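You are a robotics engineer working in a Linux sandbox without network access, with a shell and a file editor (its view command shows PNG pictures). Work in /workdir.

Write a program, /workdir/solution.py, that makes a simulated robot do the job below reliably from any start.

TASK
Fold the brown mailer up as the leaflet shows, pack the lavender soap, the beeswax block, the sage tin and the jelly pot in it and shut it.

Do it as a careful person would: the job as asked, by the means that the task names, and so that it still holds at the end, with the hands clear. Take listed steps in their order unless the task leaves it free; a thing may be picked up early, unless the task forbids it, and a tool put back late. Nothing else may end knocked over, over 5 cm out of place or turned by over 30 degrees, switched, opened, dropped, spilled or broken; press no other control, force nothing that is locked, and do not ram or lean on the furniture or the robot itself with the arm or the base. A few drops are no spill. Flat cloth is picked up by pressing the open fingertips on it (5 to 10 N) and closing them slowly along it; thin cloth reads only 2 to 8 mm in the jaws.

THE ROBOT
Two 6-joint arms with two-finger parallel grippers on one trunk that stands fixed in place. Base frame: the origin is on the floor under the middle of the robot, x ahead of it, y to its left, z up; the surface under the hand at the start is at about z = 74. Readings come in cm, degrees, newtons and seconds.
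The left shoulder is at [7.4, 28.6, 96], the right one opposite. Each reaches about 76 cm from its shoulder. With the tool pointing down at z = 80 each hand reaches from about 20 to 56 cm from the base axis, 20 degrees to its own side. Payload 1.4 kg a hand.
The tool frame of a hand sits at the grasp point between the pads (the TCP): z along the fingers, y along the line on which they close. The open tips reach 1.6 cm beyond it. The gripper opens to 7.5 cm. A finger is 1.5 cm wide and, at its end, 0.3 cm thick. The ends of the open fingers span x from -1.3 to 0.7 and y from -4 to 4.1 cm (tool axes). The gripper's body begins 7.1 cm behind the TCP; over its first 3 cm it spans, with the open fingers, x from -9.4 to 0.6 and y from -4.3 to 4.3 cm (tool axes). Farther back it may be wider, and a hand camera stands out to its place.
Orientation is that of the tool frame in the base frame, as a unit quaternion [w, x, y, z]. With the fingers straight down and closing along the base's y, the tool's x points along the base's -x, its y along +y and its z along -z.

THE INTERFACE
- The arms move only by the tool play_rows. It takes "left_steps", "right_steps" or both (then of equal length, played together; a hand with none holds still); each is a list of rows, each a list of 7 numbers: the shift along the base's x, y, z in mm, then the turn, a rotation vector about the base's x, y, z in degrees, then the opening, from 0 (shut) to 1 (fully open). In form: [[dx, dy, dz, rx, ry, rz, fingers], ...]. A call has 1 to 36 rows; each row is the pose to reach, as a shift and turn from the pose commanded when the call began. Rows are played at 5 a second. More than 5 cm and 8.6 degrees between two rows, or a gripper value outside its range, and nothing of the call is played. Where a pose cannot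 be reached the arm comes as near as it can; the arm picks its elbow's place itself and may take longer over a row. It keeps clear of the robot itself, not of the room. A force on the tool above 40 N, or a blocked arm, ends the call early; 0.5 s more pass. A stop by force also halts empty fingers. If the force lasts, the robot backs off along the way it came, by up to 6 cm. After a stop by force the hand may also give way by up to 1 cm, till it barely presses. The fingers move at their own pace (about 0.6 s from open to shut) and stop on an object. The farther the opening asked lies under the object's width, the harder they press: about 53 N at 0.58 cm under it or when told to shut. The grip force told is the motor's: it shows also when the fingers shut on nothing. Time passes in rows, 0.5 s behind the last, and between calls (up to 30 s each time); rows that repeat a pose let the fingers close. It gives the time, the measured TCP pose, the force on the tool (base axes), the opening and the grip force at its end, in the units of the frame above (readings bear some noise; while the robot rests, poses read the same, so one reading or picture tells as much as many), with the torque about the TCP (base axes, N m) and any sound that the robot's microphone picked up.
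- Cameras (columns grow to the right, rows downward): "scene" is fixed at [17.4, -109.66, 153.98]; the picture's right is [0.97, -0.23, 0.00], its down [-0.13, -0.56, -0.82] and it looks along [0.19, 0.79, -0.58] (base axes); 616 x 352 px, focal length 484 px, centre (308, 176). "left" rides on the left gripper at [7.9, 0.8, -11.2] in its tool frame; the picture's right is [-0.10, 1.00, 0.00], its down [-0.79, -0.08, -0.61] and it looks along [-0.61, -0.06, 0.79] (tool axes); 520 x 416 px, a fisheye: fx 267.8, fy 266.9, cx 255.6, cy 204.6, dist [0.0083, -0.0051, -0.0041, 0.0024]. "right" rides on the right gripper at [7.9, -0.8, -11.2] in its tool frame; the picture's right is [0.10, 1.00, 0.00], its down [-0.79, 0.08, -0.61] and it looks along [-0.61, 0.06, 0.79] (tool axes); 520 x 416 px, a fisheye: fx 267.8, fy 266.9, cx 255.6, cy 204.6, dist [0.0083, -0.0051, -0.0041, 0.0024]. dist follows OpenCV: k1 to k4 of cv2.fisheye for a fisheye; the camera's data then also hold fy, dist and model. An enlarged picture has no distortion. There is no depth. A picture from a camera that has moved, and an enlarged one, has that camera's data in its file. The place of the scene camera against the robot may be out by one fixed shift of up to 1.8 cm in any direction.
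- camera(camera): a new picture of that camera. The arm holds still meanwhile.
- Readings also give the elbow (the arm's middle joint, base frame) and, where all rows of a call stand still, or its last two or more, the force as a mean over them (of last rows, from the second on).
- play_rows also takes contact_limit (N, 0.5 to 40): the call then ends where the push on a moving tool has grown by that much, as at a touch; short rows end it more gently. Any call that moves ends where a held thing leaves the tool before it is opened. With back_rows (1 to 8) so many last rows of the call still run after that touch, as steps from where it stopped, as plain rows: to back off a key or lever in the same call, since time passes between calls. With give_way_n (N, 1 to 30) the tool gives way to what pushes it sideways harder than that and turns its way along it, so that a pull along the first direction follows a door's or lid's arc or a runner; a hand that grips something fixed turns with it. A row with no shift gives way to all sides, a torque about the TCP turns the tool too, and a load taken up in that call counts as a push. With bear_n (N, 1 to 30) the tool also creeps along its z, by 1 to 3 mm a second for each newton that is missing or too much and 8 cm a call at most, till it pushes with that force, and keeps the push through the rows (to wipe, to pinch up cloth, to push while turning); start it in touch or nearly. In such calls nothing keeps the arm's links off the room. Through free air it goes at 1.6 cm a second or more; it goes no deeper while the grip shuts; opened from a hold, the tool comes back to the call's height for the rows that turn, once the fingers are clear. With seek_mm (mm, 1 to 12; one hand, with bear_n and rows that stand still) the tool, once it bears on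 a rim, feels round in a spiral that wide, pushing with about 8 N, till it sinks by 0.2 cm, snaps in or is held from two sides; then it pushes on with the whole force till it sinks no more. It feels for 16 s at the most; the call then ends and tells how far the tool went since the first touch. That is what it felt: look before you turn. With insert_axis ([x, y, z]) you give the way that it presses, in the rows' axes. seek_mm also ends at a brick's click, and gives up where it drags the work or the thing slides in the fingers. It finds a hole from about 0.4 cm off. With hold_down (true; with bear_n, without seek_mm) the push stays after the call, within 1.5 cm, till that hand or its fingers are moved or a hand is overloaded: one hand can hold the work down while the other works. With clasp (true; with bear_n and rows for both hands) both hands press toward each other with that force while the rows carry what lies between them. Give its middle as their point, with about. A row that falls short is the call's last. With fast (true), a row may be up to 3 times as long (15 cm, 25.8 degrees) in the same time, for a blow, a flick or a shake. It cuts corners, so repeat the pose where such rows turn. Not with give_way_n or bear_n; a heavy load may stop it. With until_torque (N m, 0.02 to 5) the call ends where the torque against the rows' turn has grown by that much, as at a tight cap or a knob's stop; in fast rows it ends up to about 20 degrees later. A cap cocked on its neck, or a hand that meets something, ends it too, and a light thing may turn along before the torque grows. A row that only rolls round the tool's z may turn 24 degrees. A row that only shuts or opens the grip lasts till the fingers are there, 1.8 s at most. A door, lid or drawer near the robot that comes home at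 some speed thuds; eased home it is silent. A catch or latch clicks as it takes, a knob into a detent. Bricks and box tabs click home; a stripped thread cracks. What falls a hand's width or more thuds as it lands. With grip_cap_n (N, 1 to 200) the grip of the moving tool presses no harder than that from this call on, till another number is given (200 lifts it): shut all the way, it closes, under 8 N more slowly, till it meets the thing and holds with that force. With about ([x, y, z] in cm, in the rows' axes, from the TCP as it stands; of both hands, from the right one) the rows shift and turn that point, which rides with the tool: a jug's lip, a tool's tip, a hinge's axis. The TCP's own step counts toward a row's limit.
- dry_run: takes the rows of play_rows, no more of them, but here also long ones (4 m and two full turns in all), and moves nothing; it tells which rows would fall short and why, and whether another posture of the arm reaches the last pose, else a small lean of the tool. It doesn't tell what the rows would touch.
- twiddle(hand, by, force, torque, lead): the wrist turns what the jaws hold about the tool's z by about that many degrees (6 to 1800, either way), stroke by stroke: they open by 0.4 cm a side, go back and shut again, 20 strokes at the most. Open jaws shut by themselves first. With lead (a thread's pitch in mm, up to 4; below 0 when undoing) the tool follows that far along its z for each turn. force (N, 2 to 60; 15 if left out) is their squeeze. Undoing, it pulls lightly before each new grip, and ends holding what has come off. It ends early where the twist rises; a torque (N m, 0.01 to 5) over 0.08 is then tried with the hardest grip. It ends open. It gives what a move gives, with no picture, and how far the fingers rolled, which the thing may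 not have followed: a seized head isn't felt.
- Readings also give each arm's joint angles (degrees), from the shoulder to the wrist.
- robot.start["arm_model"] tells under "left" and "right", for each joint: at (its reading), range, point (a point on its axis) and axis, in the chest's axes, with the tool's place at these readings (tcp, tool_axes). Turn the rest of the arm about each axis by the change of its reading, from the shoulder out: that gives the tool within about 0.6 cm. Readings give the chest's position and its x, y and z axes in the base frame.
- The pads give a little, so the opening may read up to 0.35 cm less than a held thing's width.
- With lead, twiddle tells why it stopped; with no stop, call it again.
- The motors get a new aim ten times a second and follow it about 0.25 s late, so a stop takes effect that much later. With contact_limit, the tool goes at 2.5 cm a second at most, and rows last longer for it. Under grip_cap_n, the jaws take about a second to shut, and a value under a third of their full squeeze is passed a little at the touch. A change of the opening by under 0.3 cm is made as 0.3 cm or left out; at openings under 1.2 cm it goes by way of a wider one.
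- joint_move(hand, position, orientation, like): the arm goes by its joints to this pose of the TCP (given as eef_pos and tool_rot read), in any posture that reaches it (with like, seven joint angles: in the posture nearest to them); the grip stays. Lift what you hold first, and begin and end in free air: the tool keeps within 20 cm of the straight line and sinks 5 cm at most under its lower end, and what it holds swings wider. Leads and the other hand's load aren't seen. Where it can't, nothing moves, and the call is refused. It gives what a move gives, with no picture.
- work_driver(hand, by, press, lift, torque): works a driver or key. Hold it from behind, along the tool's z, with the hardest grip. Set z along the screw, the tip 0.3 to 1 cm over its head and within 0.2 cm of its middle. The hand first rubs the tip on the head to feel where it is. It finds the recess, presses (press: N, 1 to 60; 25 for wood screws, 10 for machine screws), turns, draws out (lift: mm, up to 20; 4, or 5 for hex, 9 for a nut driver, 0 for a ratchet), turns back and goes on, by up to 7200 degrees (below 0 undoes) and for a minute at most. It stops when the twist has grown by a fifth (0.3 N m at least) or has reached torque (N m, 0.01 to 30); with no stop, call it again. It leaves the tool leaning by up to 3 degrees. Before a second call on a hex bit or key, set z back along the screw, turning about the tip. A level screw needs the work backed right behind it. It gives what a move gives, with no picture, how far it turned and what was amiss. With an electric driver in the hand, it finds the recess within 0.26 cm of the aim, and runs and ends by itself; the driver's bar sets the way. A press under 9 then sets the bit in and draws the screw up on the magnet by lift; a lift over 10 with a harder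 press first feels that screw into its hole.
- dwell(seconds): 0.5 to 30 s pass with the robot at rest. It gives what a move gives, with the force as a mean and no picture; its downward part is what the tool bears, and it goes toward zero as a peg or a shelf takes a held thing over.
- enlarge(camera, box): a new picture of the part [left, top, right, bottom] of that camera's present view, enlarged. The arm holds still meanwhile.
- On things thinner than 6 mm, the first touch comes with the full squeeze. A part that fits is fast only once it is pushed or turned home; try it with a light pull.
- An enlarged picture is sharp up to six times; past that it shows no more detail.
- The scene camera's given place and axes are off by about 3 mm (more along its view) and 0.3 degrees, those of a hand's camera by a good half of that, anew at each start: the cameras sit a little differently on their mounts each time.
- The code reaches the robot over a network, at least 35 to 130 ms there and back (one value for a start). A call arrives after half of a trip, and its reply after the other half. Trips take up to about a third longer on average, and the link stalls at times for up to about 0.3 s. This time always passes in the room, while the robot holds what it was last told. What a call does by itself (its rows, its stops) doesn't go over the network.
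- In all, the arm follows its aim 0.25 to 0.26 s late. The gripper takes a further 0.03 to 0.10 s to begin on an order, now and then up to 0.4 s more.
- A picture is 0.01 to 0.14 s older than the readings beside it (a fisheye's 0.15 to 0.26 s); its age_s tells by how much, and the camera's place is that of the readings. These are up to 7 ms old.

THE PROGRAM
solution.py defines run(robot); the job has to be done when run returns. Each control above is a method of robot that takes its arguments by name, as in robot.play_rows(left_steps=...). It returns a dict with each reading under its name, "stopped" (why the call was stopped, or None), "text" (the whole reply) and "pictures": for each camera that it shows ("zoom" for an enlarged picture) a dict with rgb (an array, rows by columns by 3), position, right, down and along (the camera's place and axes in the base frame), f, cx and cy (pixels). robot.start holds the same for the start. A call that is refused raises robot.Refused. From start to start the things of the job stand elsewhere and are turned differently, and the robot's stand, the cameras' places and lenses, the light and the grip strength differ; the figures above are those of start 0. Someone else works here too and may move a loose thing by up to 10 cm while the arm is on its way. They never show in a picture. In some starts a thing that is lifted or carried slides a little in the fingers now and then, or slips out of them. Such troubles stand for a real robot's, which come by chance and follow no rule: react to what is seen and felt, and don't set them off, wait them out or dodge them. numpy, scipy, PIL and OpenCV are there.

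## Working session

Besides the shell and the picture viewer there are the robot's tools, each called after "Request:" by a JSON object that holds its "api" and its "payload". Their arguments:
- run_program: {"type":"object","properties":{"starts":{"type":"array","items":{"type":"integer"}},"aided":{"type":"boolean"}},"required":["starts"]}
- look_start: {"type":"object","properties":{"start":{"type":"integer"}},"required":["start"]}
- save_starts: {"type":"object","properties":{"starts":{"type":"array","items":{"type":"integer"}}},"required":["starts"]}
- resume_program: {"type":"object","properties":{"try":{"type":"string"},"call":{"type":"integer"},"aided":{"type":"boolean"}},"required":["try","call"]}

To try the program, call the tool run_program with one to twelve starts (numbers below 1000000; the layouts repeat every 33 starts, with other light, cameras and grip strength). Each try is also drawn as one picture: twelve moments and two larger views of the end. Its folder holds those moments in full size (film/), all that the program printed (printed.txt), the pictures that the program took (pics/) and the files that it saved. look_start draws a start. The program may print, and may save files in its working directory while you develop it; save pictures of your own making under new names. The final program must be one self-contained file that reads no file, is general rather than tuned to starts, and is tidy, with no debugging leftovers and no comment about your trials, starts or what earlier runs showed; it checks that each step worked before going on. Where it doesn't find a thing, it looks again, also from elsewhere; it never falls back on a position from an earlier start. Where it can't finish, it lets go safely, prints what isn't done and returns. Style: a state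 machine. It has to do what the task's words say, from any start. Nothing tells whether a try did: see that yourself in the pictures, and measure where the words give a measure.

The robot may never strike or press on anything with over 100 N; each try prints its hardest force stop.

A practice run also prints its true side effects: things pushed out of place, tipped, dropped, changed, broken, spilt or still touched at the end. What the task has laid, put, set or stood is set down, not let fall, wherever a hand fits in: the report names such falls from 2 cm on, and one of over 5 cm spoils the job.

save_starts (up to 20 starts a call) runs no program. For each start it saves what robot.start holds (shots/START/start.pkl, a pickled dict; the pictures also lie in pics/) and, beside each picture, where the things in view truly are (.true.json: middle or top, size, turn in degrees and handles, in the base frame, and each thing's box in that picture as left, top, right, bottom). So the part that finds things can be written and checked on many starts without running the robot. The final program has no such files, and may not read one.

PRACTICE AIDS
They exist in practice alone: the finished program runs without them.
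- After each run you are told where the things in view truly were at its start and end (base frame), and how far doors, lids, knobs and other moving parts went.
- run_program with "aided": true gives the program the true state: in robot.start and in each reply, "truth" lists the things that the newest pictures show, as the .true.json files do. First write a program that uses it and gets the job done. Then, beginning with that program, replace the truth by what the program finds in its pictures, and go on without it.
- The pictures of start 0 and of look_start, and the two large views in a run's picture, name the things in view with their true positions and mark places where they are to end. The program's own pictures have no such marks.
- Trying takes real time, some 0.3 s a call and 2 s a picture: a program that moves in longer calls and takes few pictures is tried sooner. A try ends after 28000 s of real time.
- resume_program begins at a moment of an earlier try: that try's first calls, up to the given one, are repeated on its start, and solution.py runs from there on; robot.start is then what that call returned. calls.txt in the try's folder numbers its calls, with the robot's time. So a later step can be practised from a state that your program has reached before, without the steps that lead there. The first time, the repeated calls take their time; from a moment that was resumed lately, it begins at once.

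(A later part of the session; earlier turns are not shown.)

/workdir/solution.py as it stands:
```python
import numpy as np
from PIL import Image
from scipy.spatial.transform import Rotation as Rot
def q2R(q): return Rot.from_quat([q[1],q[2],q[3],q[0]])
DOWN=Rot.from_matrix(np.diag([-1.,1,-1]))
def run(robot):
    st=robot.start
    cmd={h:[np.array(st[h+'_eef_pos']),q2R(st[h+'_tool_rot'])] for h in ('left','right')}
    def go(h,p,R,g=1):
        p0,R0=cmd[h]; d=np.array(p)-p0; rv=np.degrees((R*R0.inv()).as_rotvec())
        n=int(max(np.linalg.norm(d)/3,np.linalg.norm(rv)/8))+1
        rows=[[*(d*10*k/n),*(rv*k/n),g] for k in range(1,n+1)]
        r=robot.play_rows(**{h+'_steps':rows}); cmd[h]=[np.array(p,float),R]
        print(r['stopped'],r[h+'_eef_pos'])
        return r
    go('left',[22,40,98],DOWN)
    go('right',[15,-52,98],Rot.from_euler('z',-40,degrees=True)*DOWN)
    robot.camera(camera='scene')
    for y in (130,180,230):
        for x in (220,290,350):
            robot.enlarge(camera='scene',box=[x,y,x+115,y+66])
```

View /workdir/dev/m.png

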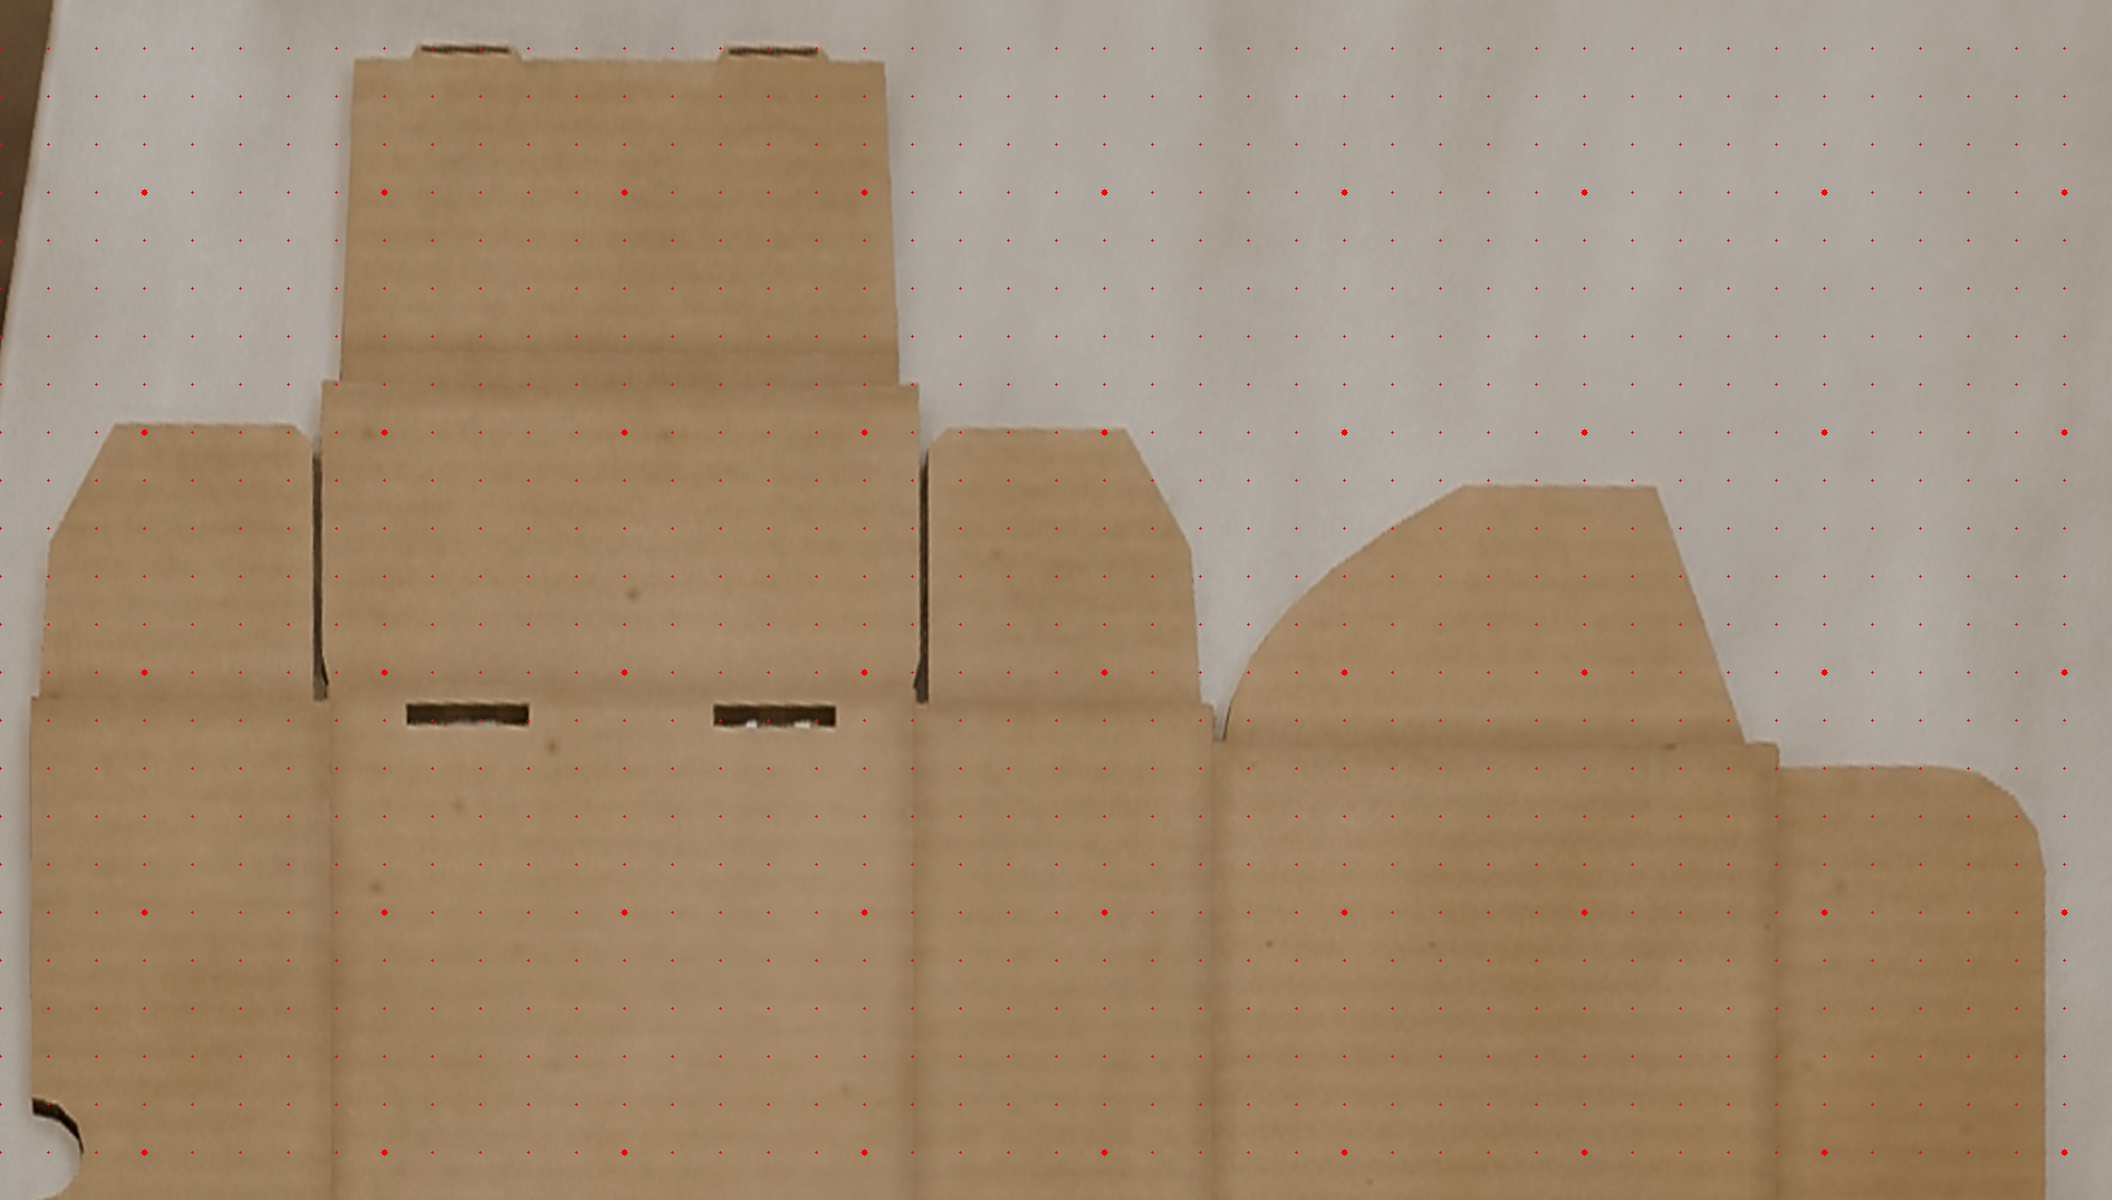

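```bash
cd /workdir; mkdir -p dev/src; cat > dev/src/a_geom.py <<'E'
import numpy as np
import cv2
from scipy.spatial.transform import Rotation as Rot

TABLE = 74.0
CARD = 0.28
X, Y, Z = np.eye(3)


# ---------------------------------------------------------------- poses

def unit(v):
    v = np.asarray(v, float)
    return v / np.linalg.norm(v)


def turn(axis, degrees):
    return cv2.Rodrigues(unit(axis) * np.radians(degrees))[0]


def rotvec(R):
    return Rot.from_matrix(R).as_rotvec()


def pose(R=None, p=(0, 0, 0)):
    T = np.eye(4)
    if R is not None:
        T[:3, :3] = R
    T[:3, 3] = p
    return T


def inverse(T):
    return pose(T[:3, :3].T, -T[:3, :3].T @ T[:3, 3])


def apply(T, points):
    return np.asarray(points, float) @ T[:3, :3].T + T[:3, 3]


def about(point, axis, degrees):
    R = turn(axis, degrees)
    return pose(R, np.asarray(point, float) - R @ point)


def twist(x):
    """Pose from a shift (cm) and a rotation vector (radians)."""
    return pose(cv2.Rodrigues(np.asarray(x[3:6], float))[0], x[:3])


def untwist(T):
    return np.r_[T[:3, 3], rotvec(T[:3, :3])]


def blend(A, B, s):
    R = cv2.Rodrigues(s * rotvec(B[:3, :3] @ A[:3, :3].T))[0] @ A[:3, :3]
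    return pose(R, A[:3, 3] + s * (B[:3, 3] - A[:3, 3]))


def gap(A, B):
    """Distance (cm) and angle (degrees) between two poses."""
    return (np.linalg.norm(A[:3, 3] - B[:3, 3]),
            np.degrees(np.linalg.norm(rotvec(B[:3, :3] @ A[:3, :3].T))))


def flat_pose(x, y, yaw, z=TABLE):
    return pose(turn(Z, yaw), (x, y, z))


def yaw_of(T):
    return np.degrees(np.arctan2(T[1, 0], T[0, 0]))


def wrap(degrees, period=360.0):
    return (degrees + period / 2) % period - period / 2


# ---------------------------------------------------------------- the mailer
# Mailer frame: origin under the middle of the floor, x towards the lid, y to
# the left. Every panel is given as it lies in the flat blank.

def mirrored(half):
    return half + [(u, -v) for u, v in reversed(half)]


def make_panels():
    """name: (parent, point on the crease, axis of the fold, outline)."""
    panels = {
        'floor': (None, (0, 0), X, mirrored([(-6.15, 9.83), (6.15, 9.83)])),
        'front': ('floor', (-6.15, 0), Y, mirrored([(-11.35, .3), (-11.7, .8), (-12.38, 1.05), (-12.38, 9.5), (-6.15, 9.5)])),
        'back': ('floor', (6.15, 0), -Y, mirrored([(6.15, 9.5), (12.42, 9.5)])),
        'lid': ('back', (12.42, 0), -Y, mirrored([(12.42, 8.72), (24.38, 8.72)])),
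        'tuck': ('lid', (24.38, 0), -Y, mirrored([(24.38, 8.15), (27.7, 8.15), (28.75, 7.85), (29.55, 7.05), (29.85, 6.0)])),
    }
    ear = [(12.2, 9.5), (12.0, 12.75), (10.63, 15.2), (6.9, 15.2), (6.48, 14.75), (6.48, 9.5)]
    wing = [(12.65, 8.72), (12.8, 9.4), (13.2, 10.4), (14.1, 11.55), (15.3, 12.55), (17.7, 14.0), (21.75, 14.0), (23.6, 8.72)]
    inner = [(-5.85, 16.81), (-5.55, 22.87), (-4.4, 22.87), (-4.2, 23.17), (-2.2, 23.17), (-2.0, 22.87),
             (2.0, 22.87), (2.2, 23.17), (4.2, 23.17), (4.4, 22.87), (5.55, 22.87), (5.85, 16.81)]
    for side, s in (('L', 1), ('R', -1)):
        for name, parent, crease, outline in (
                ('outer' + side, 'floor', 9.83, [(-6.25, 9.83), (-6.25, 16.12), (6.25, 16.12), (6.25, 9.83)]),
                ('top' + side, 'outer' + side, 16.12, [(-5.87, 16.12), (-5.87, 16.81), (5.87, 16.81), (5.87, 16.12)]),
                ('inner' + side, 'top' + side, 16.81, inner),
                ('frontear' + side, 'front', 9.5, [(-u, v) for u, v in ear]),
                ('backear' + side, 'back', 9.5, ear),
                ('wing' + side, 'lid', 8.72, wing)):
            panels[name] = (parent, (0, s * crease), s * X, [(u, s * v) for u, v in outline])
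    return {name: (parent, np.array([*crease, CARD / 2]), axis, np.array(outline, float))
            for name, (parent, crease, axis, outline) in panels.items()}


PANELS = make_panels()
NAMES = list(PANELS)


def panel_poses(angles):
    """For each panel, the pose that carries it from the flat blank to its folded place."""
    poses = {}
    for name, (parent, crease, axis, _) in PANELS.items():
        poses[name] = np.eye(4) if parent is None else poses[parent] @ about(crease, axis, angles.get(name, 0.0))
    return poses


def inside_outline(outline, points):
    a, b = outline, np.roll(outline, -1, axis=0)
    u, v = points[:, :1], points[:, 1:2]
    spans = (a[:, 1] > v) != (b[:, 1] > v)
    slope = (b[:, 0] - a[:, 0]) / np.where(b[:, 1] == a[:, 1], 1.0, b[:, 1] - a[:, 1])
    return (spans & (u < a[:, 0] + (v - a[:, 1]) * slope)).sum(axis=1) % 2 == 1


# ---------------------------------------------------------------- cameras

class View:
    """One picture with its lens and its place as the robot reads it."""

    def __init__(self, picture):
        self.rgb = np.asarray(picture['rgb'])
        self.height, self.width = self.rgb.shape[:2]
        self.f = np.array([picture['f'], picture.get('fy', picture['f'])], float)
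        self.centre = np.array([picture['cx'], picture['cy']], float)
        self.dist = np.array(picture['dist'], float) if picture.get('model') == 'fisheye' else None
        axes = np.array([picture['right'], picture['down'], picture['along']], float).T
        self.read_pose = pose(Rot.from_matrix(axes).as_matrix(), picture['position'])

    def bent(self, theta):
        k, t = self.dist, theta * theta
        return theta * (1 + t * (k[0] + t * (k[1] + t * (k[2] + t * k[3]))))

    def project(self, P):
        """Pixels of points given in the camera's frame."""
        if self.dist is None:
            return self.centre + self.f * P[..., :2] / np.maximum(P[..., 2:], 1e-3)
        r = np.maximum(np.hypot(P[..., 0], P[..., 1]), 1e-9)
        return self.centre + self.f * P[..., :2] * (self.bent(np.arctan2(r, P[..., 2])) / r)[..., None]

    def rays(self, pixels):
        q = (np.asarray(pixels, float) - self.centre) / self.f
        if self.dist is None:
            d = np.concatenate([q, np.ones(q.shape[:-1] + (1,))], axis=-1)
            return d / np.linalg.norm(d, axis=-1, keepdims=True)
        r = np.maximum(np.hypot(q[..., 0], q[..., 1]), 1e-9)
        theta = r.copy()
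        for _ in range(5):
            theta += r - self.bent(theta)
        return np.concatenate([q * (np.sin(theta) / r)[..., None], np.cos(theta)[..., None]], axis=-1)
E
cat > dev/src/b_kin.py <<'E'


# ---------------------------------------------------------------- arms

class Chain:
    """Kinematics of one arm, from the model that the robot tells."""

    def __init__(self, model, chest):
        used = [i for i, a in enumerate(model['axis']) if np.linalg.norm(a) > 0.5]
        self.used = used
        self.at = np.array(model['at'], float)[used]
        self.range = np.array(model['range'], float)[used]
        self.points = apply(chest, np.array(model['point'], float)[used])
        self.axes = np.array([unit(model['axis'][i]) for i in used]) @ chest[:3, :3].T
        self.tool = chest @ pose(Rot.from_matrix(np.array(model['tool_axes']).T).as_matrix(), model['tcp'])

    def forward(self, q):
        """Tool pose, and a point and the direction of each joint's axis."""
        T, points, axes = np.eye(4), [], []
        for point, axis, angle in zip(self.points, self.axes, q - self.at):
            points.append(apply(T, point))
            axes.append(T[:3, :3] @ axis)
            T = T @ about(point, axis, angle)
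        return T @ self.tool, np.array(points), np.array(axes)

    def jacobian(self, q):
        T, points, axes = self.forward(q)
        return T, np.vstack([np.cross(axes, T[:3, 3] - points).T, axes.T])

    def solve(self, goal, q=None):
        """Joint angles for a tool pose, and how far (degrees) they stay from their ends; below 0 if out of reach."""
        if q is None:
            q = np.array([0, 30, 80, 60, 90, 0], float)
            out = goal[:2, 3] - self.points[0, :2]
            q[0] = np.degrees(np.arctan2(out[1], out[0])) * self.axes[0, 2]
        q = np.array(q, float)
        for _ in range(60):
            T, J = self.jacobian(q)
            miss = np.r_[goal[:3, 3] - T[:3, 3], 20 * rotvec(goal[:3, :3] @ T[:3, :3].T)]
            if np.linalg.norm(miss) < 0.02:
                return q, min((q - self.range[:, 0]).min(), (self.range[:, 1] - q).min())
            J[3:] *= 20
            step = np.degrees(np.linalg.solve(J.T @ J + 2.0 * np.eye(6), J.T @ miss))
            q = q + step * min(1.0, 25 / np.abs(step).max())
            q[5] = wrap(q[5])
        return q, -90.0


def make_chains(start):
    chest = pose(np.array(start['chest axes'], float).T, start['chest position'])
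    return {side: Chain(start['arm_model'][side], chest) for side in ('left', 'right')}
E
cat > dev/src/c_fit.py <<'E'


# ---------------------------------------------------------------- fitting the mailer to a picture

def make_edge_samples(step=0.45):
    """Points along the cut edges: panel index, place in the blank, outward direction."""
    slots = [np.array([(a * 1.93, b * 8.93), (a * 4.47, b * 8.93), (a * 4.47, b * 9.4), (a * 1.93, b * 9.4)])
             for a in (1, -1) for b in (1, -1)]
    index, places, outward = [], [], []
    for i, name in enumerate(NAMES):
        outline = PANELS[name][3]
        for a, b in zip(outline, np.roll(outline, -1, axis=0)):
            length = np.linalg.norm(b - a)
            if length < 0.7:
                continue
            n = np.array([b[1] - a[1], a[0] - b[0]]) / length
            if inside_outline(outline, ((a + b) / 2 + 0.02 * n)[None])[0]:
                n = -n
            for s in (np.arange(round(length / step)) + 0.5) / round(length / step):
                index.append(i)
                places.append(a + s * (b - a))
                outward.append(n)
    index, places, outward = np.array(index), np.array(places), np.array(outward)
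    beyond = np.full(len(index), -1)
    near = np.zeros(len(index), bool)
    for i, name in enumerate(NAMES):
        beyond[inside_outline(PANELS[name][3], places + 0.05 * outward)] = i
    return index, np.c_[places, np.full(len(index), CARD / 2)], np.c_[outward, np.zeros(len(index))], beyond


EDGE_PANEL, EDGE_PLACE, EDGE_OUT, EDGE_BEYOND = make_edge_samples()


def first_hit(poses, origin, targets):
    """For rays from origin through targets: the nearest panel met, and where (1 = at the target)."""
    best, which = np.full(len(targets), np.inf), np.full(len(targets), -1)
    for i, name in enumerate(NAMES):
        back = inverse(poses[name])
        o = apply(back, origin)
        d = apply(back, targets) - o
        face = CARD if o[2] > CARD / 2 else 0.0
        s = (face - o[2]) / np.where(np.abs(d[:, 2]) < 1e-9, 1e-9, d[:, 2])
        hit = (s > 0) & (s < best)
        hit[hit] = inside_outline(PANELS[name][3], o[:2] + s[hit, None] * d[hit, :2])
        best[hit], which[hit] = s[hit], i
    return which, best
E
cat > dev/build.py <<'E'
import sys,glob
def text(extra=()):
    return ''.join(open(f).read() for f in sorted(glob.glob('/workdir/dev/src/*.py')))+''.join('\n\n'+open(f).read() for f in extra)
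if __name__=='__main__':
    open('/workdir/solution.py','w').write(text(sys.argv[1:]))
E
cat > dev/lib.py <<'E'
import sys,glob,json,pickle,os
for _f in sorted(glob.glob('/workdir/dev/src/*.py')): exec(compile(open(_f).read(),_f,'exec'))
np.set_printoptions(precision=2,suppress=True,linewidth=200)
def load_pic(path):
    c=json.load(open(path[:-3]+'json')); c['rgb']=cv2.imread(path)[...,::-1].copy(); return c
def load_start(i): return pickle.load(open(f'/workdir/shots/{i}/start.pkl','rb'))
def start_truth(i):
    T={}
    for c in ['scene','left','right']:
        for t in json.load(open(f'/workdir/shots/{i}/pics/000_{c}.true.json'))['things']: T[t['name']]=t
    return T
def true_box(T):
    c=T['brown mailer']['centre']; a=T['brown mailer']['yaw']+90
    if 'brown mailer left inner wall' in T and 'brown mailer right inner wall' in T:
        d=np.array(T['brown mailer left inner wall']['handles'][0])-T['brown mailer right inner wall']['handles'][0]; a=np.degrees(np.arctan2(-d[0],d[1]))
    return flat_pose(c[0],c[1],a)
def draw(view,cam_in_box,angles,sc=2,color=(0,255,0),im=None):
    if im is None: im=cv2.resize(view.rgb[...,::-1],None,fx=sc,fy=sc,interpolation=cv2.INTER_CUBIC)
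    poses=panel_poses(angles); Ci=inverse(cam_in_box)
    Ts=np.array([poses[n] for n in NAMES])[EDGE_PANEL]
    P=np.einsum('nij,nj->ni',Ts[:,:3,:3],EDGE_PLACE)+Ts[:,:3,3]
    s=np.sign(np.einsum('ni,ni->n',Ts[:,:3,2],cam_in_box[:3,3]-P)); P=P+Ts[:,:3,2]*s[:,None]*CARD/2
    w,b=first_hit(poses,cam_in_box[:3,3],P)
    for p,v in zip(view.project(apply(Ci,P)),b>0.97):
        if v and abs(p).max()<5000: cv2.circle(im,tuple(int(x) for x in ((p+.5)*sc-.5)*16),16,color,-1,cv2.LINE_AA,4)
    return im
E
cat > dev/t1.py <<'E'
from lib import *
out=[]
for i in (0,3,11):
    s=load_start(i); B=true_box(start_truth(i))
    for h in ('left','right'):
        v=View(s['pictures'][h]); out.append(draw(v,inverse(B)@v.read_pose,{},1.4)[:360])
cv2.imwrite('m.png',np.vstack([np.hstack(out[k:k+2]) for k in (0,2,4)]))
ch=make_chains(load_start(0))
DOWN=np.diag([-1.,1,-1])
for p in ([38,0,76],[55,0,76],[62,0,76],[25,0,76],[68,-11,76],[68,-20,76]):
    print(p,ch['right'].solve(pose(DOWN,p)))
E
cd dev; python3 t1.py
```

```text
[38, 0, 76] (array([39.52, 57.  , 70.97, 52.  , 90.  , 39.51]), np.float64(35.995017799511686))
[55, 0, 76] (array([29.3 , 75.86, 33.62, 63.02, 89.99, 29.98]), -90.0)
[62, 0, 76] (array([26.39, 77.88, 30.19, 61.36, 90.01, 27.25]), -90.0)
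[25, 0, 76] (array([ 52.07,  39.57, 104.5 ,  35.93,  90.  ,  52.06]), np.float64(52.067725025591805))
[68, -11, 76] (array([15.96, 78.01, 30.  , 60.31, 90.02, 16.55]), -90.0)
[68, -20, 76] (array([ 8.57, 77.64, 30.49, 61.36, 90.  ,  8.85]), -90.0)
```

View /workdir/dev/m.png

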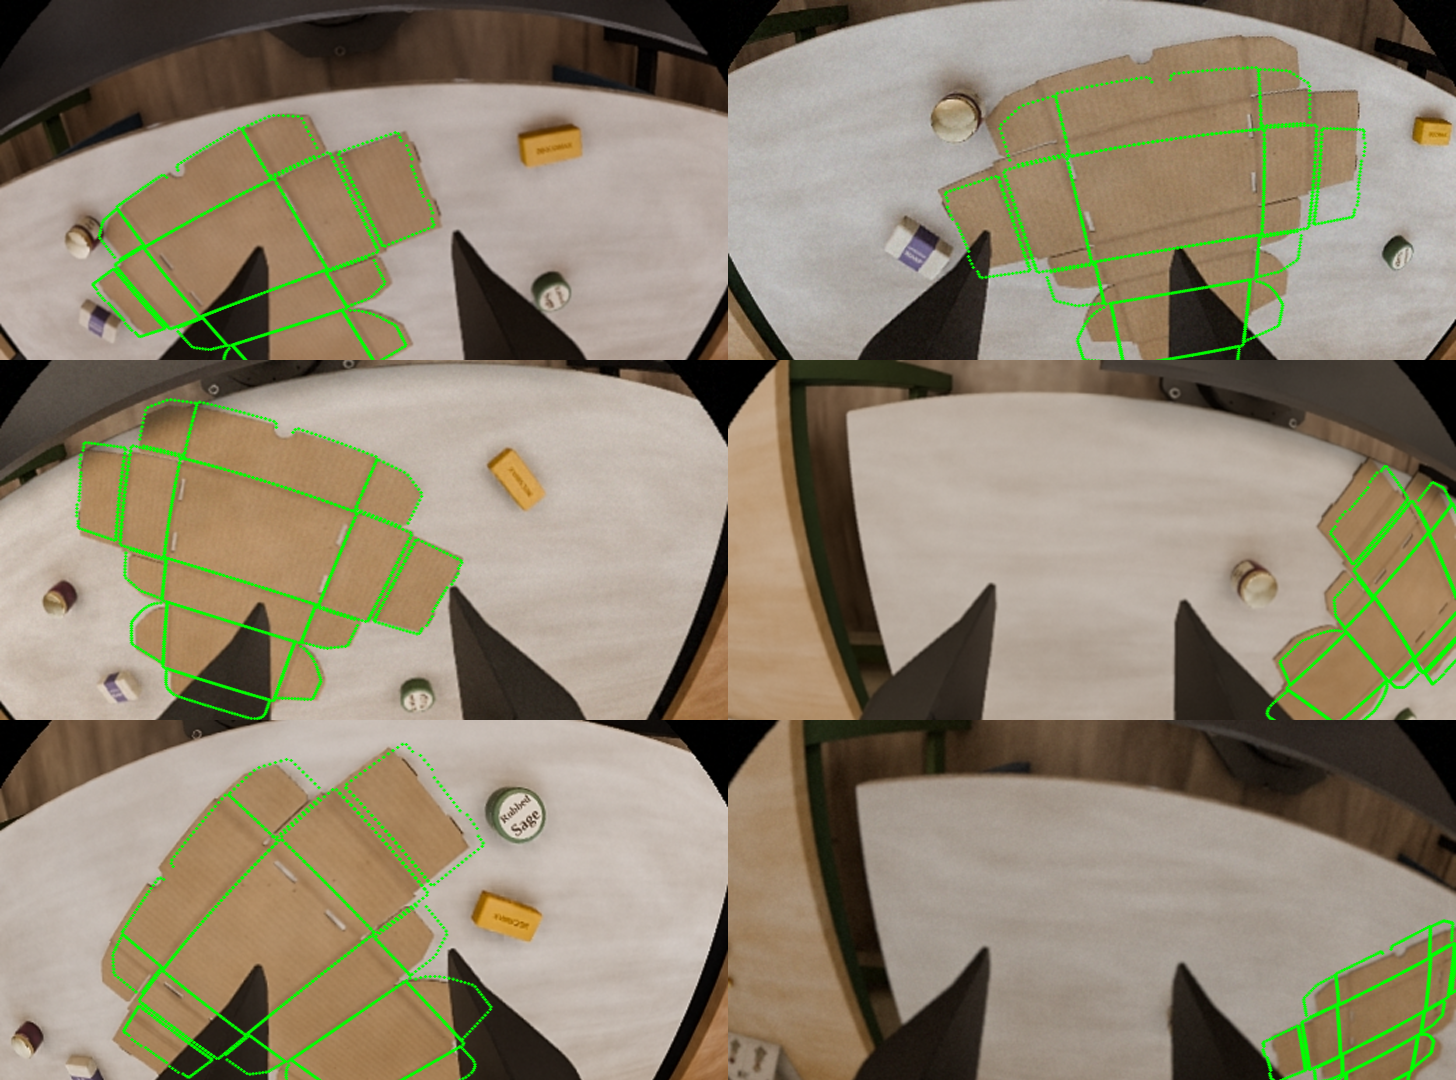

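```bash
cd /workdir; cat >> dev/src/c_fit.py <<'E'


ANCESTORS = np.zeros((len(NAMES), len(NAMES)), bool)
for _i, _name in enumerate(NAMES):
    if PANELS[_name][0] is not None:
        ANCESTORS[_i] = ANCESTORS[NAMES.index(PANELS[_name][0])]
        ANCESTORS[_i, _i] = True


def sample(image, pixels):
    pixels = np.asarray(pixels, np.float32)
    return cv2.remap(image, pixels[..., 0], pixels[..., 1], cv2.INTER_LINEAR, borderMode=cv2.BORDER_REPLICATE)


def prepare(view):
    """Brightness and brownness of each pixel, and where the picture shows the robot or nothing."""
    if hasattr(view, 'features'):
        return
    rgb = cv2.GaussianBlur(view.rgb.astype(np.float32), (0, 0), 0.7)
    light = np.log(rgb.mean(axis=2) + 10)
    brown = np.log((rgb[..., 0] + 10) / (rgb[..., 2] + 10))
    bright = np.percentile(light, 85)
    lit = light > bright - 0.45
    view.white = np.percentile(brown[lit], 10)
    dark = ((light < bright - 0.75) & (brown < view.white + 0.2)) | (light < bright - 1.7)
    dark = cv2.morphologyEx(dark.astype(np.uint8), cv2.MORPH_OPEN, np.ones((5, 5), np.uint8))
    dark[[0, -1], :] = dark[:, [0, -1]] = 1
    view.hidden = cv2.dilate(dark, np.ones((5, 5), np.uint8))
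    view.features = np.dstack([light, brown, view.hidden.astype(np.float32)])


def visible_edges(view, camera, angles):
    """The mailer's edges that a camera (its pose in the mailer's frame) should see."""
    poses = panel_poses(angles)
    all_poses = np.array([poses[n] for n in NAMES])
    T = all_poses[EDGE_PANEL]
    eye = camera[:3, 3]
    middle = np.einsum('nij,nj->ni', T[:, :3, :3], EDGE_PLACE) + T[:, :3, 3]
    out = np.einsum('nij,nj->ni', T[:, :3, :3], EDGE_OUT)
    sight = eye - middle
    distance = np.linalg.norm(sight, axis=1)
    sight /= distance[:, None]
    facing = np.einsum('ni,ni->n', T[:, :3, 2], sight)
    face = T[:, :3, 2] * np.sign(facing)[:, None]
    crease = EDGE_BEYOND >= 0
    bend = np.degrees(np.arccos(np.clip(np.einsum('ni,ni->n', T[:, :3, 2], all_poses[EDGE_BEYOND][:, :3, 2]), -1, 1)))
    cut_seen = (np.einsum('ni,ni->n', out, sight) > 0) & ~crease
    P = middle + face * np.where(cut_seen, -CARD / 2, CARD / 2)[:, None]
    to_camera = inverse(camera)
    Pc = apply(to_camera, P)
    pixel = view.project(Pc)
    keep = ((pixel > 3).all(axis=1) & (pixel < (view.width - 4, view.height - 4)).all(axis=1)
            & (Pc[:, 2] > 1) & (np.abs(facing) > 0.1) & ~crease)
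    i = np.flatnonzero(keep)
    own, where = first_hit(poses, eye, middle[i] + face[i] * CARD / 2 - 0.12 * out[i])
    i = i[own == EDGE_PANEL[i]]
    along = np.cross(face[i], out[i])
    tangent = view.project(apply(to_camera, P[i] + 0.05 * along)) - pixel[i]
    normal = np.c_[tangent[:, 1], -tangent[:, 0]] / np.linalg.norm(tangent, axis=1, keepdims=True)
    outward = view.project(apply(to_camera, P[i] + 0.05 * out[i])) - pixel[i]
    normal *= np.sign(np.einsum('ni,ni->n', normal, outward))[:, None]
    behind, _ = first_hit(poses, eye, apply(camera, view.rays(pixel[i] + 4 * normal)))
    band = np.einsum('ni,ni->n', normal, pixel[i] - view.project(apply(to_camera, middle[i] + face[i] * CARD / 2)))
    shifts = np.stack([view.project(Pc[i] + 0.01 * e) - pixel[i] for e in np.eye(3)], axis=2) / 0.01
    slope = np.einsum('ni,nij->nj', normal, shifts)
    by_camera = np.c_[-slope, np.cross(slope, Pc[i])]
    slope_box = slope @ camera[:3, :3].T
    by_angle = np.zeros((len(i), len(NAMES)))
    for k, name in enumerate(NAMES[1:], 1):
        crease_point, axis = apply(poses[name], PANELS[name][1]), poses[name][:3, :3] @ PANELS[name][2]
        by_angle[:, k] = ANCESTORS[EDGE_PANEL[i], k] * np.einsum('ni,ni->n', slope_box, np.cross(axis, P[i] - crease_point)) * np.pi / 180
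    return dict(index=i, pixel=pixel[i], normal=normal, behind=behind, band=band, by_camera=by_camera, by_angle=by_angle)


def edge_strength(view, edges, reach):
    """How much the picture looks like each edge, at each whole pixel across it."""
    offsets = np.arange(-reach - 3, reach + 4)
    line = edges['pixel'][:, None] + offsets[None, :, None] * edges['normal'][:, None]
    side = np.c_[edges['normal'][:, 1], -edges['normal'][:, 0]][:, None]
    profile = sum(sample(view.features, line + k * side) for k in (-1.5, 0, 1.5)) / 3
    fall = (profile[:, 1:-5] + profile[:, 2:-4] - profile[:, 4:-2] - profile[:, 5:-1]) / 2
    hidden = (profile[:, 1:-5, 2] + profile[:, 5:-1, 2]) > 0
    strength = np.clip(fall[..., 1] - 0.5 * fall[..., 0], 0, None)
    strength[hidden] = 0
    return strength


def fit_flat(view, camera, information, angles={}, reaches=(12, 8, 5, 3, 3)):
    prepare(view)
    start = camera
    for reach in reaches:
        edges = visible_edges(view, camera, angles)
        edges = {k: v[edges['behind'] < 0] for k, v in edges.items()}
        if len(edges['index']) < 10:
            return camera, 0, np.zeros((6, 6)), None
        s = edge_strength(view, edges, reach)
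        k = np.clip(s.argmax(axis=1), 1, 2 * reach - 1)
        n = np.arange(len(k))
        a, b, c = s[n, k - 1], s[n, k], s[n, k + 1]
        miss = k - reach + np.clip(0.5 * (a - c) / np.minimum(a - 2 * b + c, -1e-6), -1, 1)
        trust = np.clip((b - 0.06) / 0.15, 0, 1) * (a > 0) * (c > 0)
        J, x = edges['by_camera'], np.zeros(6)
        drift = untwist(inverse(start) @ camera)
        for scale in (reach, reach / 2, reach / 4):
            w = trust / (1 + ((miss - J @ x) / max(scale, 0.7)) ** 2) ** 2
            H = J.T @ (w[:, None] * J) / 4
            x = np.linalg.solve(H + information, J.T @ (w * miss) / 4 - information @ drift)
        camera = camera @ twist(x)
    return camera, w.sum(), H, (edges, miss - J @ x, w)


def coarse_turn(view, camera, angles={}, span=8.0):
    """The small turn of the camera that best lays the mailer's outline on the picture."""
    prepare(view)
    edges = visible_edges(view, camera, angles)
    edges = {k: v[edges['behind'] < 0] for k, v in edges.items()}
    if len(edges['index']) < 10:
        return camera
    soft = cv2.GaussianBlur(view.features, (0, 0), 2.5)
    rays = [view.rays(edges['pixel'] + k * edges['normal']) for k in (-4, 4)]
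    grid = np.arange(-span, span + 0.1, 1.0)
    turns = Rot.from_rotvec(np.radians([(a, b, c) for a in grid for b in grid for c in (-4, -2, 0, 2, 4)])).as_matrix()
    inner, outer = [sample(soft, view.project(np.einsum('ni,kij->knj', r, turns))) for r in rays]
    score = np.clip(inner[..., 1] - outer[..., 1], -0.3, 0.3) * (inner[..., 2] + outer[..., 2] < 0.3)
    return camera @ pose(turns[score.sum(axis=1).argmax()])
E
cat > dev/t2.py <<'E'
from lib import *
import time
out=[]
info=np.diag([1/2.**2]*3+[1/.1**2]*3)
res=[]
for i in range(33):
    s=load_start(i); B=true_box(start_truth(i))
    for h in ('left','right'):
        v=View(s['pictures'][h]); c0=inverse(B)@v.read_pose
        t=time.time(); c=coarse_turn(v,c0); c,n,H,e=fit_flat(v,c,info); t=time.time()-t
        if e is None: continue
        q=s[h+'_tool_rot']; Tt=pose(Rot.from_quat([*q[1:],q[0]]).as_matrix(),s[h+'_eef_pos'])
        E=inverse(Tt)@B@c@inverse(v.read_pose)@Tt; x=untwist(E)
        if i<14: print(i,h,int(n),'%.2f'%np.sqrt((e[2]*e[1]**2).sum()/e[2].sum()),x[:3],np.degrees(x[3:]),'%.2f'%t)
        if i in (0,3,11): out.append(draw(v,c,{},1.4)[:360])
cv2.imwrite('m.png',np.vstack([np.hstack(out[k:k+2]) for k in (0,2,4)]))
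E
cd dev; python3 t2.py
```

```text
0 left 268 0.18 [ 0.21 -0.44  0.21] [ 0.82 -0.52  0.12] 0.21
0 right 282 0.18 [-0.04  0.66 -0.11] [-1.87 -3.48  4.79] 0.16
1 left 202 0.15 [-0.09 -1.07  0.01] [ 2.12  3.46 -3.11] 0.11
1 right 201 0.16 [-0.46  0.35  0.13] [-0.27  0.13 -1.34] 0.10
2 left 255 0.15 [-0.03  0.18  0.34] [-0.81 -0.03 -0.91] 0.15
2 right 245 0.18 [-0.28  0.09 -0.09] [-0.83  0.27  0.78] 0.15
3 left 276 0.19 [ 0.12 -0.1  -0.32] [-0.46  0.04  1.41] 0.16
3 right 191 0.19 [-0.41  0.74 -0.09] [-1.57  2.22  1.28] 0.13
4 left 204 0.17 [-0.25  0.92 -0.13] [-0.04 -2.49  0.08] 0.11
4 right 235 0.25 [ 0.09 -0.36  0.11] [0.53 1.37 1.39] 0.14
5 left 217 0.18 [ 0.13 -0.13 -0.23] [ 0.14 -1.38 -1.33] 0.16
5 right 278 0.16 [-0.13  0.2   0.11] [ 0.01 -1.81 -1.55] 0.15
6 left 200 0.15 [ 0.2   0.34 -0.41] [-1.55 -0.01  0.24] 0.12
6 right 268 0.20 [-0.53 -0.68 -0.22] [2.06 3.22 1.46] 0.15
7 left 268 0.20 [ 0.07 -0.55  0.01] [ 1.01 -3.74 -0.49] 0.15
7 right 265 0.21 [-0.3   0.17  0.27] [ 0.1  -0.23 -0.55] 0.16
8 left 265 0.18 [ 0.68 -1.38 -0.44] [ 4.75 -2.97 -2.56] 0.15
8 right 215 0.19 [-0.39 -0.31 -0.09] [-0.1   0.41 -3.11] 0.15
9 left 277 0.18 [ 0.13 -0.16 -0.21] [-0.72 -2.74  0.24] 0.15
9 right 185 0.20 [-0.32  0.1   0.3 ] [-2.03 -0.   -4.12] 0.09
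10 left 262 0.17 [-0.22  0.09  0.19] [-1.06  0.26  1.61] 0.14
10 right 257 0.20 [-0.43 -0.05  0.2 ] [-0.36  0.84  3.53] 0.15
11 left 260 0.18 [-0.24  0.51 -0.13] [-1.96  1.4  -0.16] 0.16
11 right 217 0.19 [ 0.15 -0.93 -0.23] [ 2.33 -3.08 -0.83] 0.13
12 left 224 0.21 [-0.33  0.3  -0.23] [-0.69  3.02  3.73] 0.13
12 right 233 0.19 [-0.24 -0.35  0.36] [ 1.97  0.99 -1.38] 0.15
13 left 245 0.17 [ 0.24 -0.34  0.1 ] [ 1.31 -0.19 -2.97] 0.16
13 right 225 0.17 [-0.3   0.9  -0.17] [-4.02 -0.18  3.82] 0.15
```

```bash
cd /workdir; cat > dev/x_base.py <<'E'
import json, pickle
class Log:
    """dev wrapper: records every call"""
    def __init__(s, robot):
        s.r = robot; s.start = robot.start; s.Refused = robot.Refused; s.log = []; s.last = robot.start
        s.f = open('log.pkl', 'wb'); s.n = 0; s.add('start', {}, robot.start)
    def add(s, name, kw, r):
        pickle.dump(dict(n=s.n, name=name, kw=kw, r={k: v for k, v in r.items() if k != 'pictures'}), s.f); s.f.flush()
    def __getattr__(s, name):
        def call(**kw):
            r = getattr(s.r, name)(**kw); s.n += 1; s.add(name, kw, r); s.last = r
            return r
        return call
def read_pose(r, h):
    q = r[h + '_tool_rot']; return pose(Rot.from_quat([*q[1:], q[0]]).as_matrix(), r[h + '_eef_pos'])
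def aim(z, x):
    z = unit(z); x = unit(np.asarray(x, float) - z * np.dot(x, z)); return np.array([x, np.cross(z, x), z]).T
DOWN = np.diag([-1., 1, -1])
class Dev:
    def __init__(s, robot):
        s.r = Log(robot); s.cmd = {h: read_pose(robot.start, h) for h in ('left', 'right')}
        s.g = {h: robot.start[h + '_width'] / 7.5 for h in s.cmd}; s.ch = None
    def go(s, h, Ts, g=None, step=3.0, hold=0, **kw):
        if g is not None: s.g[h] = g
        if not isinstance(Ts, list): Ts = [Ts]
        seq = []; A = s.cmd[h]
        for T in Ts:
            d, a = gap(A, T); n = int(max(d / step, a / min(8, step * 3))) + 1
            seq += [blend(A, T, k / n) for k in range(1, n + 1)]; A = T
        seq += [A] * hold
        for i in range(0, len(seq), 36):
            C = s.cmd[h]
            rows = [[*map(float, 10 * (T[:3, 3] - C[:3, 3])), *map(float, np.degrees(rotvec(T[:3, :3] @ C[:3, :3].T))), float(min(1, s.g[h]))] for T in seq[i:i + 36]]
            r = s.r.play_rows(**{h + '_steps': rows}, **kw); s.cmd[h] = seq[i:i + 36][-1]
            if r['stopped'] or 'out of reach' in r['text']:
                print('STOP', h, r['stopped'], [l for l in r['text'].split('\n') if 'reach' in l]); s.cmd[h] = read_pose(r, h); break
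        return r
E
cat > dev/x_cal.py <<'E'
def run(robot):
    d = Dev(robot); ch = make_chains(robot.start); rng = np.random.default_rng(1)
    T = {t['name']: t for t in robot.start['truth']}; c = np.array(T['brown mailer']['centre'])
    for h, o, sg in (('left', 'right', -1), ('right', 'left', 1)):
        d.go(o, [pose(DOWN, [28, -sg * -1 * 32, 97])] if False else [pose(DOWN, [26, sg * 38, 97])])
        n = 0
        while n < 18:
            R = turn(Z, sg * rng.uniform(-20, 110)) @ turn(Y, rng.uniform(-30, 15)) @ turn(X, rng.uniform(-20, 20)) @ DOWN
            P = pose(R, c + [rng.uniform(-8, 10), -sg * rng.uniform(-8, 14), rng.uniform(7, 15)])
            if ch[h].solve(P)[1] < 8: continue
            n += 1
            d.go(h, P, g=0 if n > 1 else 1, hold=1); d.r.camera(camera=h)
        d.go(h, pose(DOWN, [26, -sg * 38, 97]))
E
cat >> dev/lib.py <<'E'
def load_log(d):
    L=[]
    with open(d+'/log.pkl','rb') as f:
        while True:
            try: L.append(pickle.load(f))
            except EOFError: return L
def runs(n=1): return sorted(glob.glob('/workdir/runs/*'),key=lambda d:int(os.path.basename(d).split('_')[0]))[-n:]
def rundir(k): return glob.glob('/workdir/runs/%03d_*'%k)[0]
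def rp(r,h):
    q=r[h+'_tool_rot']; return pose(Rot.from_quat([*q[1:],q[0]]).as_matrix(),r[h+'_eef_pos'])
E
python3 dev/build.py dev/x_base.py dev/x_cal.py
```

```text
(no output)
```

Request:
{"api": "run_program", "payload": {"starts": [7,8], "aided": true}}

```text
start 7: the program ran to its end; ended at 103 s after 76 calls; force stops 0; side effects: none; picture: runs/009_start7/film.png
truly, at the start (base frame, cm): brown mailer middle [36.7, -0.4, 74.1], turned -85.0 degrees; lavender soap middle [51.5, -28.0, 75.2], turned -77.0 degrees; brown mailer inside top [37.1, -0.4, 74.3], turned -85.0 degrees; beeswax block middle [50.8, 22.1, 75.0], turned 146.0 degrees; sage tin middle [25.8, 39.3, 75.2], turned 9.0 degrees; jelly pot middle [22.7, -29.1, 75.9], turned -21.0 degrees; brown mailer left outer wall middle [35.6, 12.5, 74.1], turned to 0.0 degrees (shut 90.0, open 0.0); brown mailer left front ear middle [26.5, 11.0, 74.1], turned to -0.0 degrees (shut 90.0, open 0.0); brown mailer left wall top middle [35.3, 16.0, 74.1], turned to 0.0 degrees (shut 90.0, open 0.0); brown mailer left inner wall middle [35.0, 19.4, 74.1], turned to 0.0 degrees (shut 90.0, open 0.0); brown mailer right front ear middle [28.6, -13.4, 74.1], turned to -0.0 degrees (shut 90.0, open 0.0); brown mailer front wall middle [27.5, -1.2, 74.1], turned to 0.0 degrees (shut 90.0, open 0.0); brown mailer left back ear middle [44.8, 12.6, 74.1], turned to 0.0 degrees (shut 90.0, open 0.0); brown mailer right outer wall middle [37.8, -13.4, 74.1], turned to 0.0 degrees (shut 90.0, open 0.0); brown mailer right wall top middle [38.1, -16.8, 74.1], turned to 0.0 degrees (shut 90.0, open 0.0); brown mailer right inner wall middle [38.4, -20.3, 74.1], turned to 0.0 degrees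 (shut 90.0, open 0.0)
truly, at the end (base frame, cm): brown mailer middle [36.7, -0.4, 74.1], turned -85.0 degrees; lavender soap middle [51.5, -28.0, 75.2], turned -77.0 degrees; brown mailer inside top [37.1, -0.4, 74.3], turned -85.0 degrees; beeswax block middle [50.8, 22.1, 75.0], turned 146.0 degrees; sage tin middle [25.8, 39.3, 75.2], turned 9.0 degrees; jelly pot middle [22.7, -29.1, 75.9], turned -21.0 degrees; brown mailer left inner wall middle [35.0, 19.4, 74.1], turned to 0.0 degrees (shut 90.0, open 0.0); brown mailer right inner wall middle [38.4, -20.3, 74.1], turned to 0.0 degrees (shut 90.0, open 0.0); brown mailer right wall top middle [38.1, -16.8, 74.1], turned to 0.0 degrees (shut 90.0, open 0.0); brown mailer left wall top middle [35.3, 16.0, 74.1], turned to 0.0 degrees (shut 90.0, open 0.0); brown mailer right front ear middle [28.6, -13.4, 74.1], turned to -0.0 degrees (shut 90.0, open 0.0); brown mailer right outer wall middle [37.8, -13.4, 74.1], turned to 0.0 degrees (shut 90.0, open 0.0); brown mailer left front ear middle [26.5, 11.0, 74.1], turned to -0.0 degrees (shut 90.0, open 0.0); brown mailer left outer wall middle [35.6, 12.5, 74.1], turned to 0.0 degrees (shut 90.0, open 0.0); brown mailer left back ear middle [44.8, 12.6, 74.1], turned to 0.0 degrees (shut 90.0, open 0.0); brown mailer right back ear middle [46.9, -11.8, 74.1], turned to 0.0 degrees (shut 90.0, open 0.0)
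truly, parts that move: brown mailer left outer wall turns from 90 (shut) to 0 (open) degrees: 0 at the start, 0 to 0 on the way, 0 at the end; brown mailer left front ear turns from 90 (shut) to 0 (open) degrees: -0 at the start, -0 to -0 on the way, -0 at the end; brown mailer left wall top turns from 90 (shut) to 0 (open) degrees: 0 at the start, 0 to 0 on the way, 0 at the end; brown mailer left inner wall turns from 90 (shut) to 0 (open) degrees: 0 at the start, 0 to 0 on the way, 0 at the end; brown mailer right front ear turns from 90 (shut) to 0 (open) degrees: -0 at the start, -0 to -0 on the way, -0 at the end; brown mailer front wall turns from 90 (shut) to 0 (open) degrees: 0 at the start, 0 to 0 on the way, 0 at the end; brown mailer left back ear turns from 90 (shut) to 0 (open) degrees: 0 at the start, 0 to 0 on the way, 0 at the end; brown mailer right outer wall turns from 90 (shut) to 0 (open) degrees: 0 at the start, 0 to 0 on the way, 0 at the end

start 8: the program ran to its end; ended at 99 s after 76 calls; force stops 0; side effects: none; picture: runs/009_start8/film.png
truly, at the start (base frame, cm): brown mailer middle [45.0, -6.0, 74.1], turned -112.0 degrees; lavender soap middle [54.3, -35.5, 75.2], turned 117.0 degrees; brown mailer inside top [45.3, -6.1, 74.3], turned -112.0 degrees; beeswax block middle [58.6, 21.2, 75.0], turned -122.0 degrees; sage tin middle [35.3, 26.9, 75.2], turned 102.0 degrees; jelly pot middle [36.0, -31.7, 75.9], turned 92.0 degrees; brown mailer right front ear middle [31.9, -14.0, 74.1], turned to -0.0 degrees (shut 90.0, open 0.0); brown mailer left front ear middle [41.0, 8.8, 74.1], turned to -0.0 degrees (shut 90.0, open 0.0); brown mailer right outer wall middle [40.2, -18.0, 74.1], turned to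 0.0 degrees (shut 90.0, open 0.0); brown mailer right wall top middle [38.9, -21.3, 74.1], turned to 0.0 degrees (shut 90.0, open 0.0); brown mailer right inner wall middle [37.6, -24.5, 74.1], turned to 0.0 degrees (shut 90.0, open 0.0); brown mailer front wall middle [36.3, -2.5, 74.1], turned to 0.0 degrees (shut 90.0, open 0.0); brown mailer left outer wall middle [49.8, 6.1, 74.1], turned to 0.0 degrees (shut 90.0, open 0.0); brown mailer right back ear middle [49.0, -20.7, 74.1], turned to 0.0 degrees (shut 90.0, open 0.0); brown mailer left wall top middle [51.0, 9.4, 74.1], turned to 0.0 degrees (shut 90.0, open 0.0); brown mailer left inner wall middle [52.3, 12.5, 74.1], turned to 0.0 degrees (shut 90.0, open 0.0)
truly, at the end (base frame, cm): brown mailer middle [45.0, -6.0, 74.1], turned -112.0 degrees; lavender soap middle [54.3, -35.5, 75.2], turned 117.0 degrees; brown mailer inside top [45.3, -6.1, 74.3], turned -112.0 degrees; beeswax block middle [58.6, 21.2, 75.0], turned -122.0 degrees; sage tin middle [35.3, 26.9, 75.2], turned 102.0 degrees; jelly pot middle [36.0, -31.7, 75.9], turned 92.0 degrees; brown mailer right inner wall middle [37.6, -24.5, 74.1], turned to 0.0 degrees (shut 90.0, open 0.0); brown mailer right wall top middle [38.9, -21.3, 74.1], turned to 0.0 degrees (shut 90.0, open 0.0); brown mailer right outer wall middle [40.2, -18.0, 74.1], turned to 0.0 degrees (shut 90.0, open 0.0); brown mailer right front ear middle [31.9, -14.0, 74.1], turned to -0.0 degrees (shut 90.0, open 0.0); brown mailer right back ear middle [49.0, -20.7, 74.1], turned to 0.0 degrees (shut 90.0, open 0.0); brown mailer left front ear middle [41.0, 8.8, 74.1], turned to -0.0 degrees (shut 90.0, open 0.0); brown mailer right lid wing middle [58.1, -23.1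, 74.1], turned to 0.0 degrees (shut 90.0, open 0.0); brown mailer front wall middle [36.3, -2.5, 74.1], turned to 0.0 degrees (shut 90.0, open 0.0); brown mailer left inner wall middle [52.3, 12.5, 74.1], turned to 0.0 degrees (shut 90.0, open 0.0); brown mailer left wall top middle [51.0, 9.4, 74.1], turned to 0.0 degrees (shut 90.0, open 0.0)
truly, parts that move: brown mailer right front ear turns from 90 (shut) to 0 (open) degrees: -0 at the start, -0 to -0 on the way, -0 at the end; brown mailer left front ear turns from 90 (shut) to 0 (open) degrees: -0 at the start, -0 to -0 on the way, -0 at the end; brown mailer right outer wall turns from 90 (shut) to 0 (open) degrees: 0 at the start, 0 to 0 on the way, 0 at the end; brown mailer right wall top turns from 90 (shut) to 0 (open) degrees: 0 at the start, 0 to 0 on the way, 0 at the end; brown mailer right inner wall turns from 90 (shut) to 0 (open) degrees: 0 at the start, 0 to 0 on the way, 0 at the end; brown mailer front wall turns from 90 (shut) to 0 (open) degrees: 0 at the start, 0 to 0 on the way, 0 at the end; brown mailer left outer wall turns from 90 (shut) to 0 (open) degrees: 0 at the start, 0 to 0 on the way, 0 at the end; brown mailer right back ear turns from 90 (shut) to 0 (open) degrees: 0 at the start, 0 to 0 on the way, 0 at the end
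```

```bash
cd /workdir; ls runs/*start8/pics | head -12
```

```text
000_left.json
000_left.png
000_right.json
000_right.png
000_scene.json
000_scene.png
004_left.json
004_left.png
006_left.json
006_left.png
009_left.json
009_left.png
```

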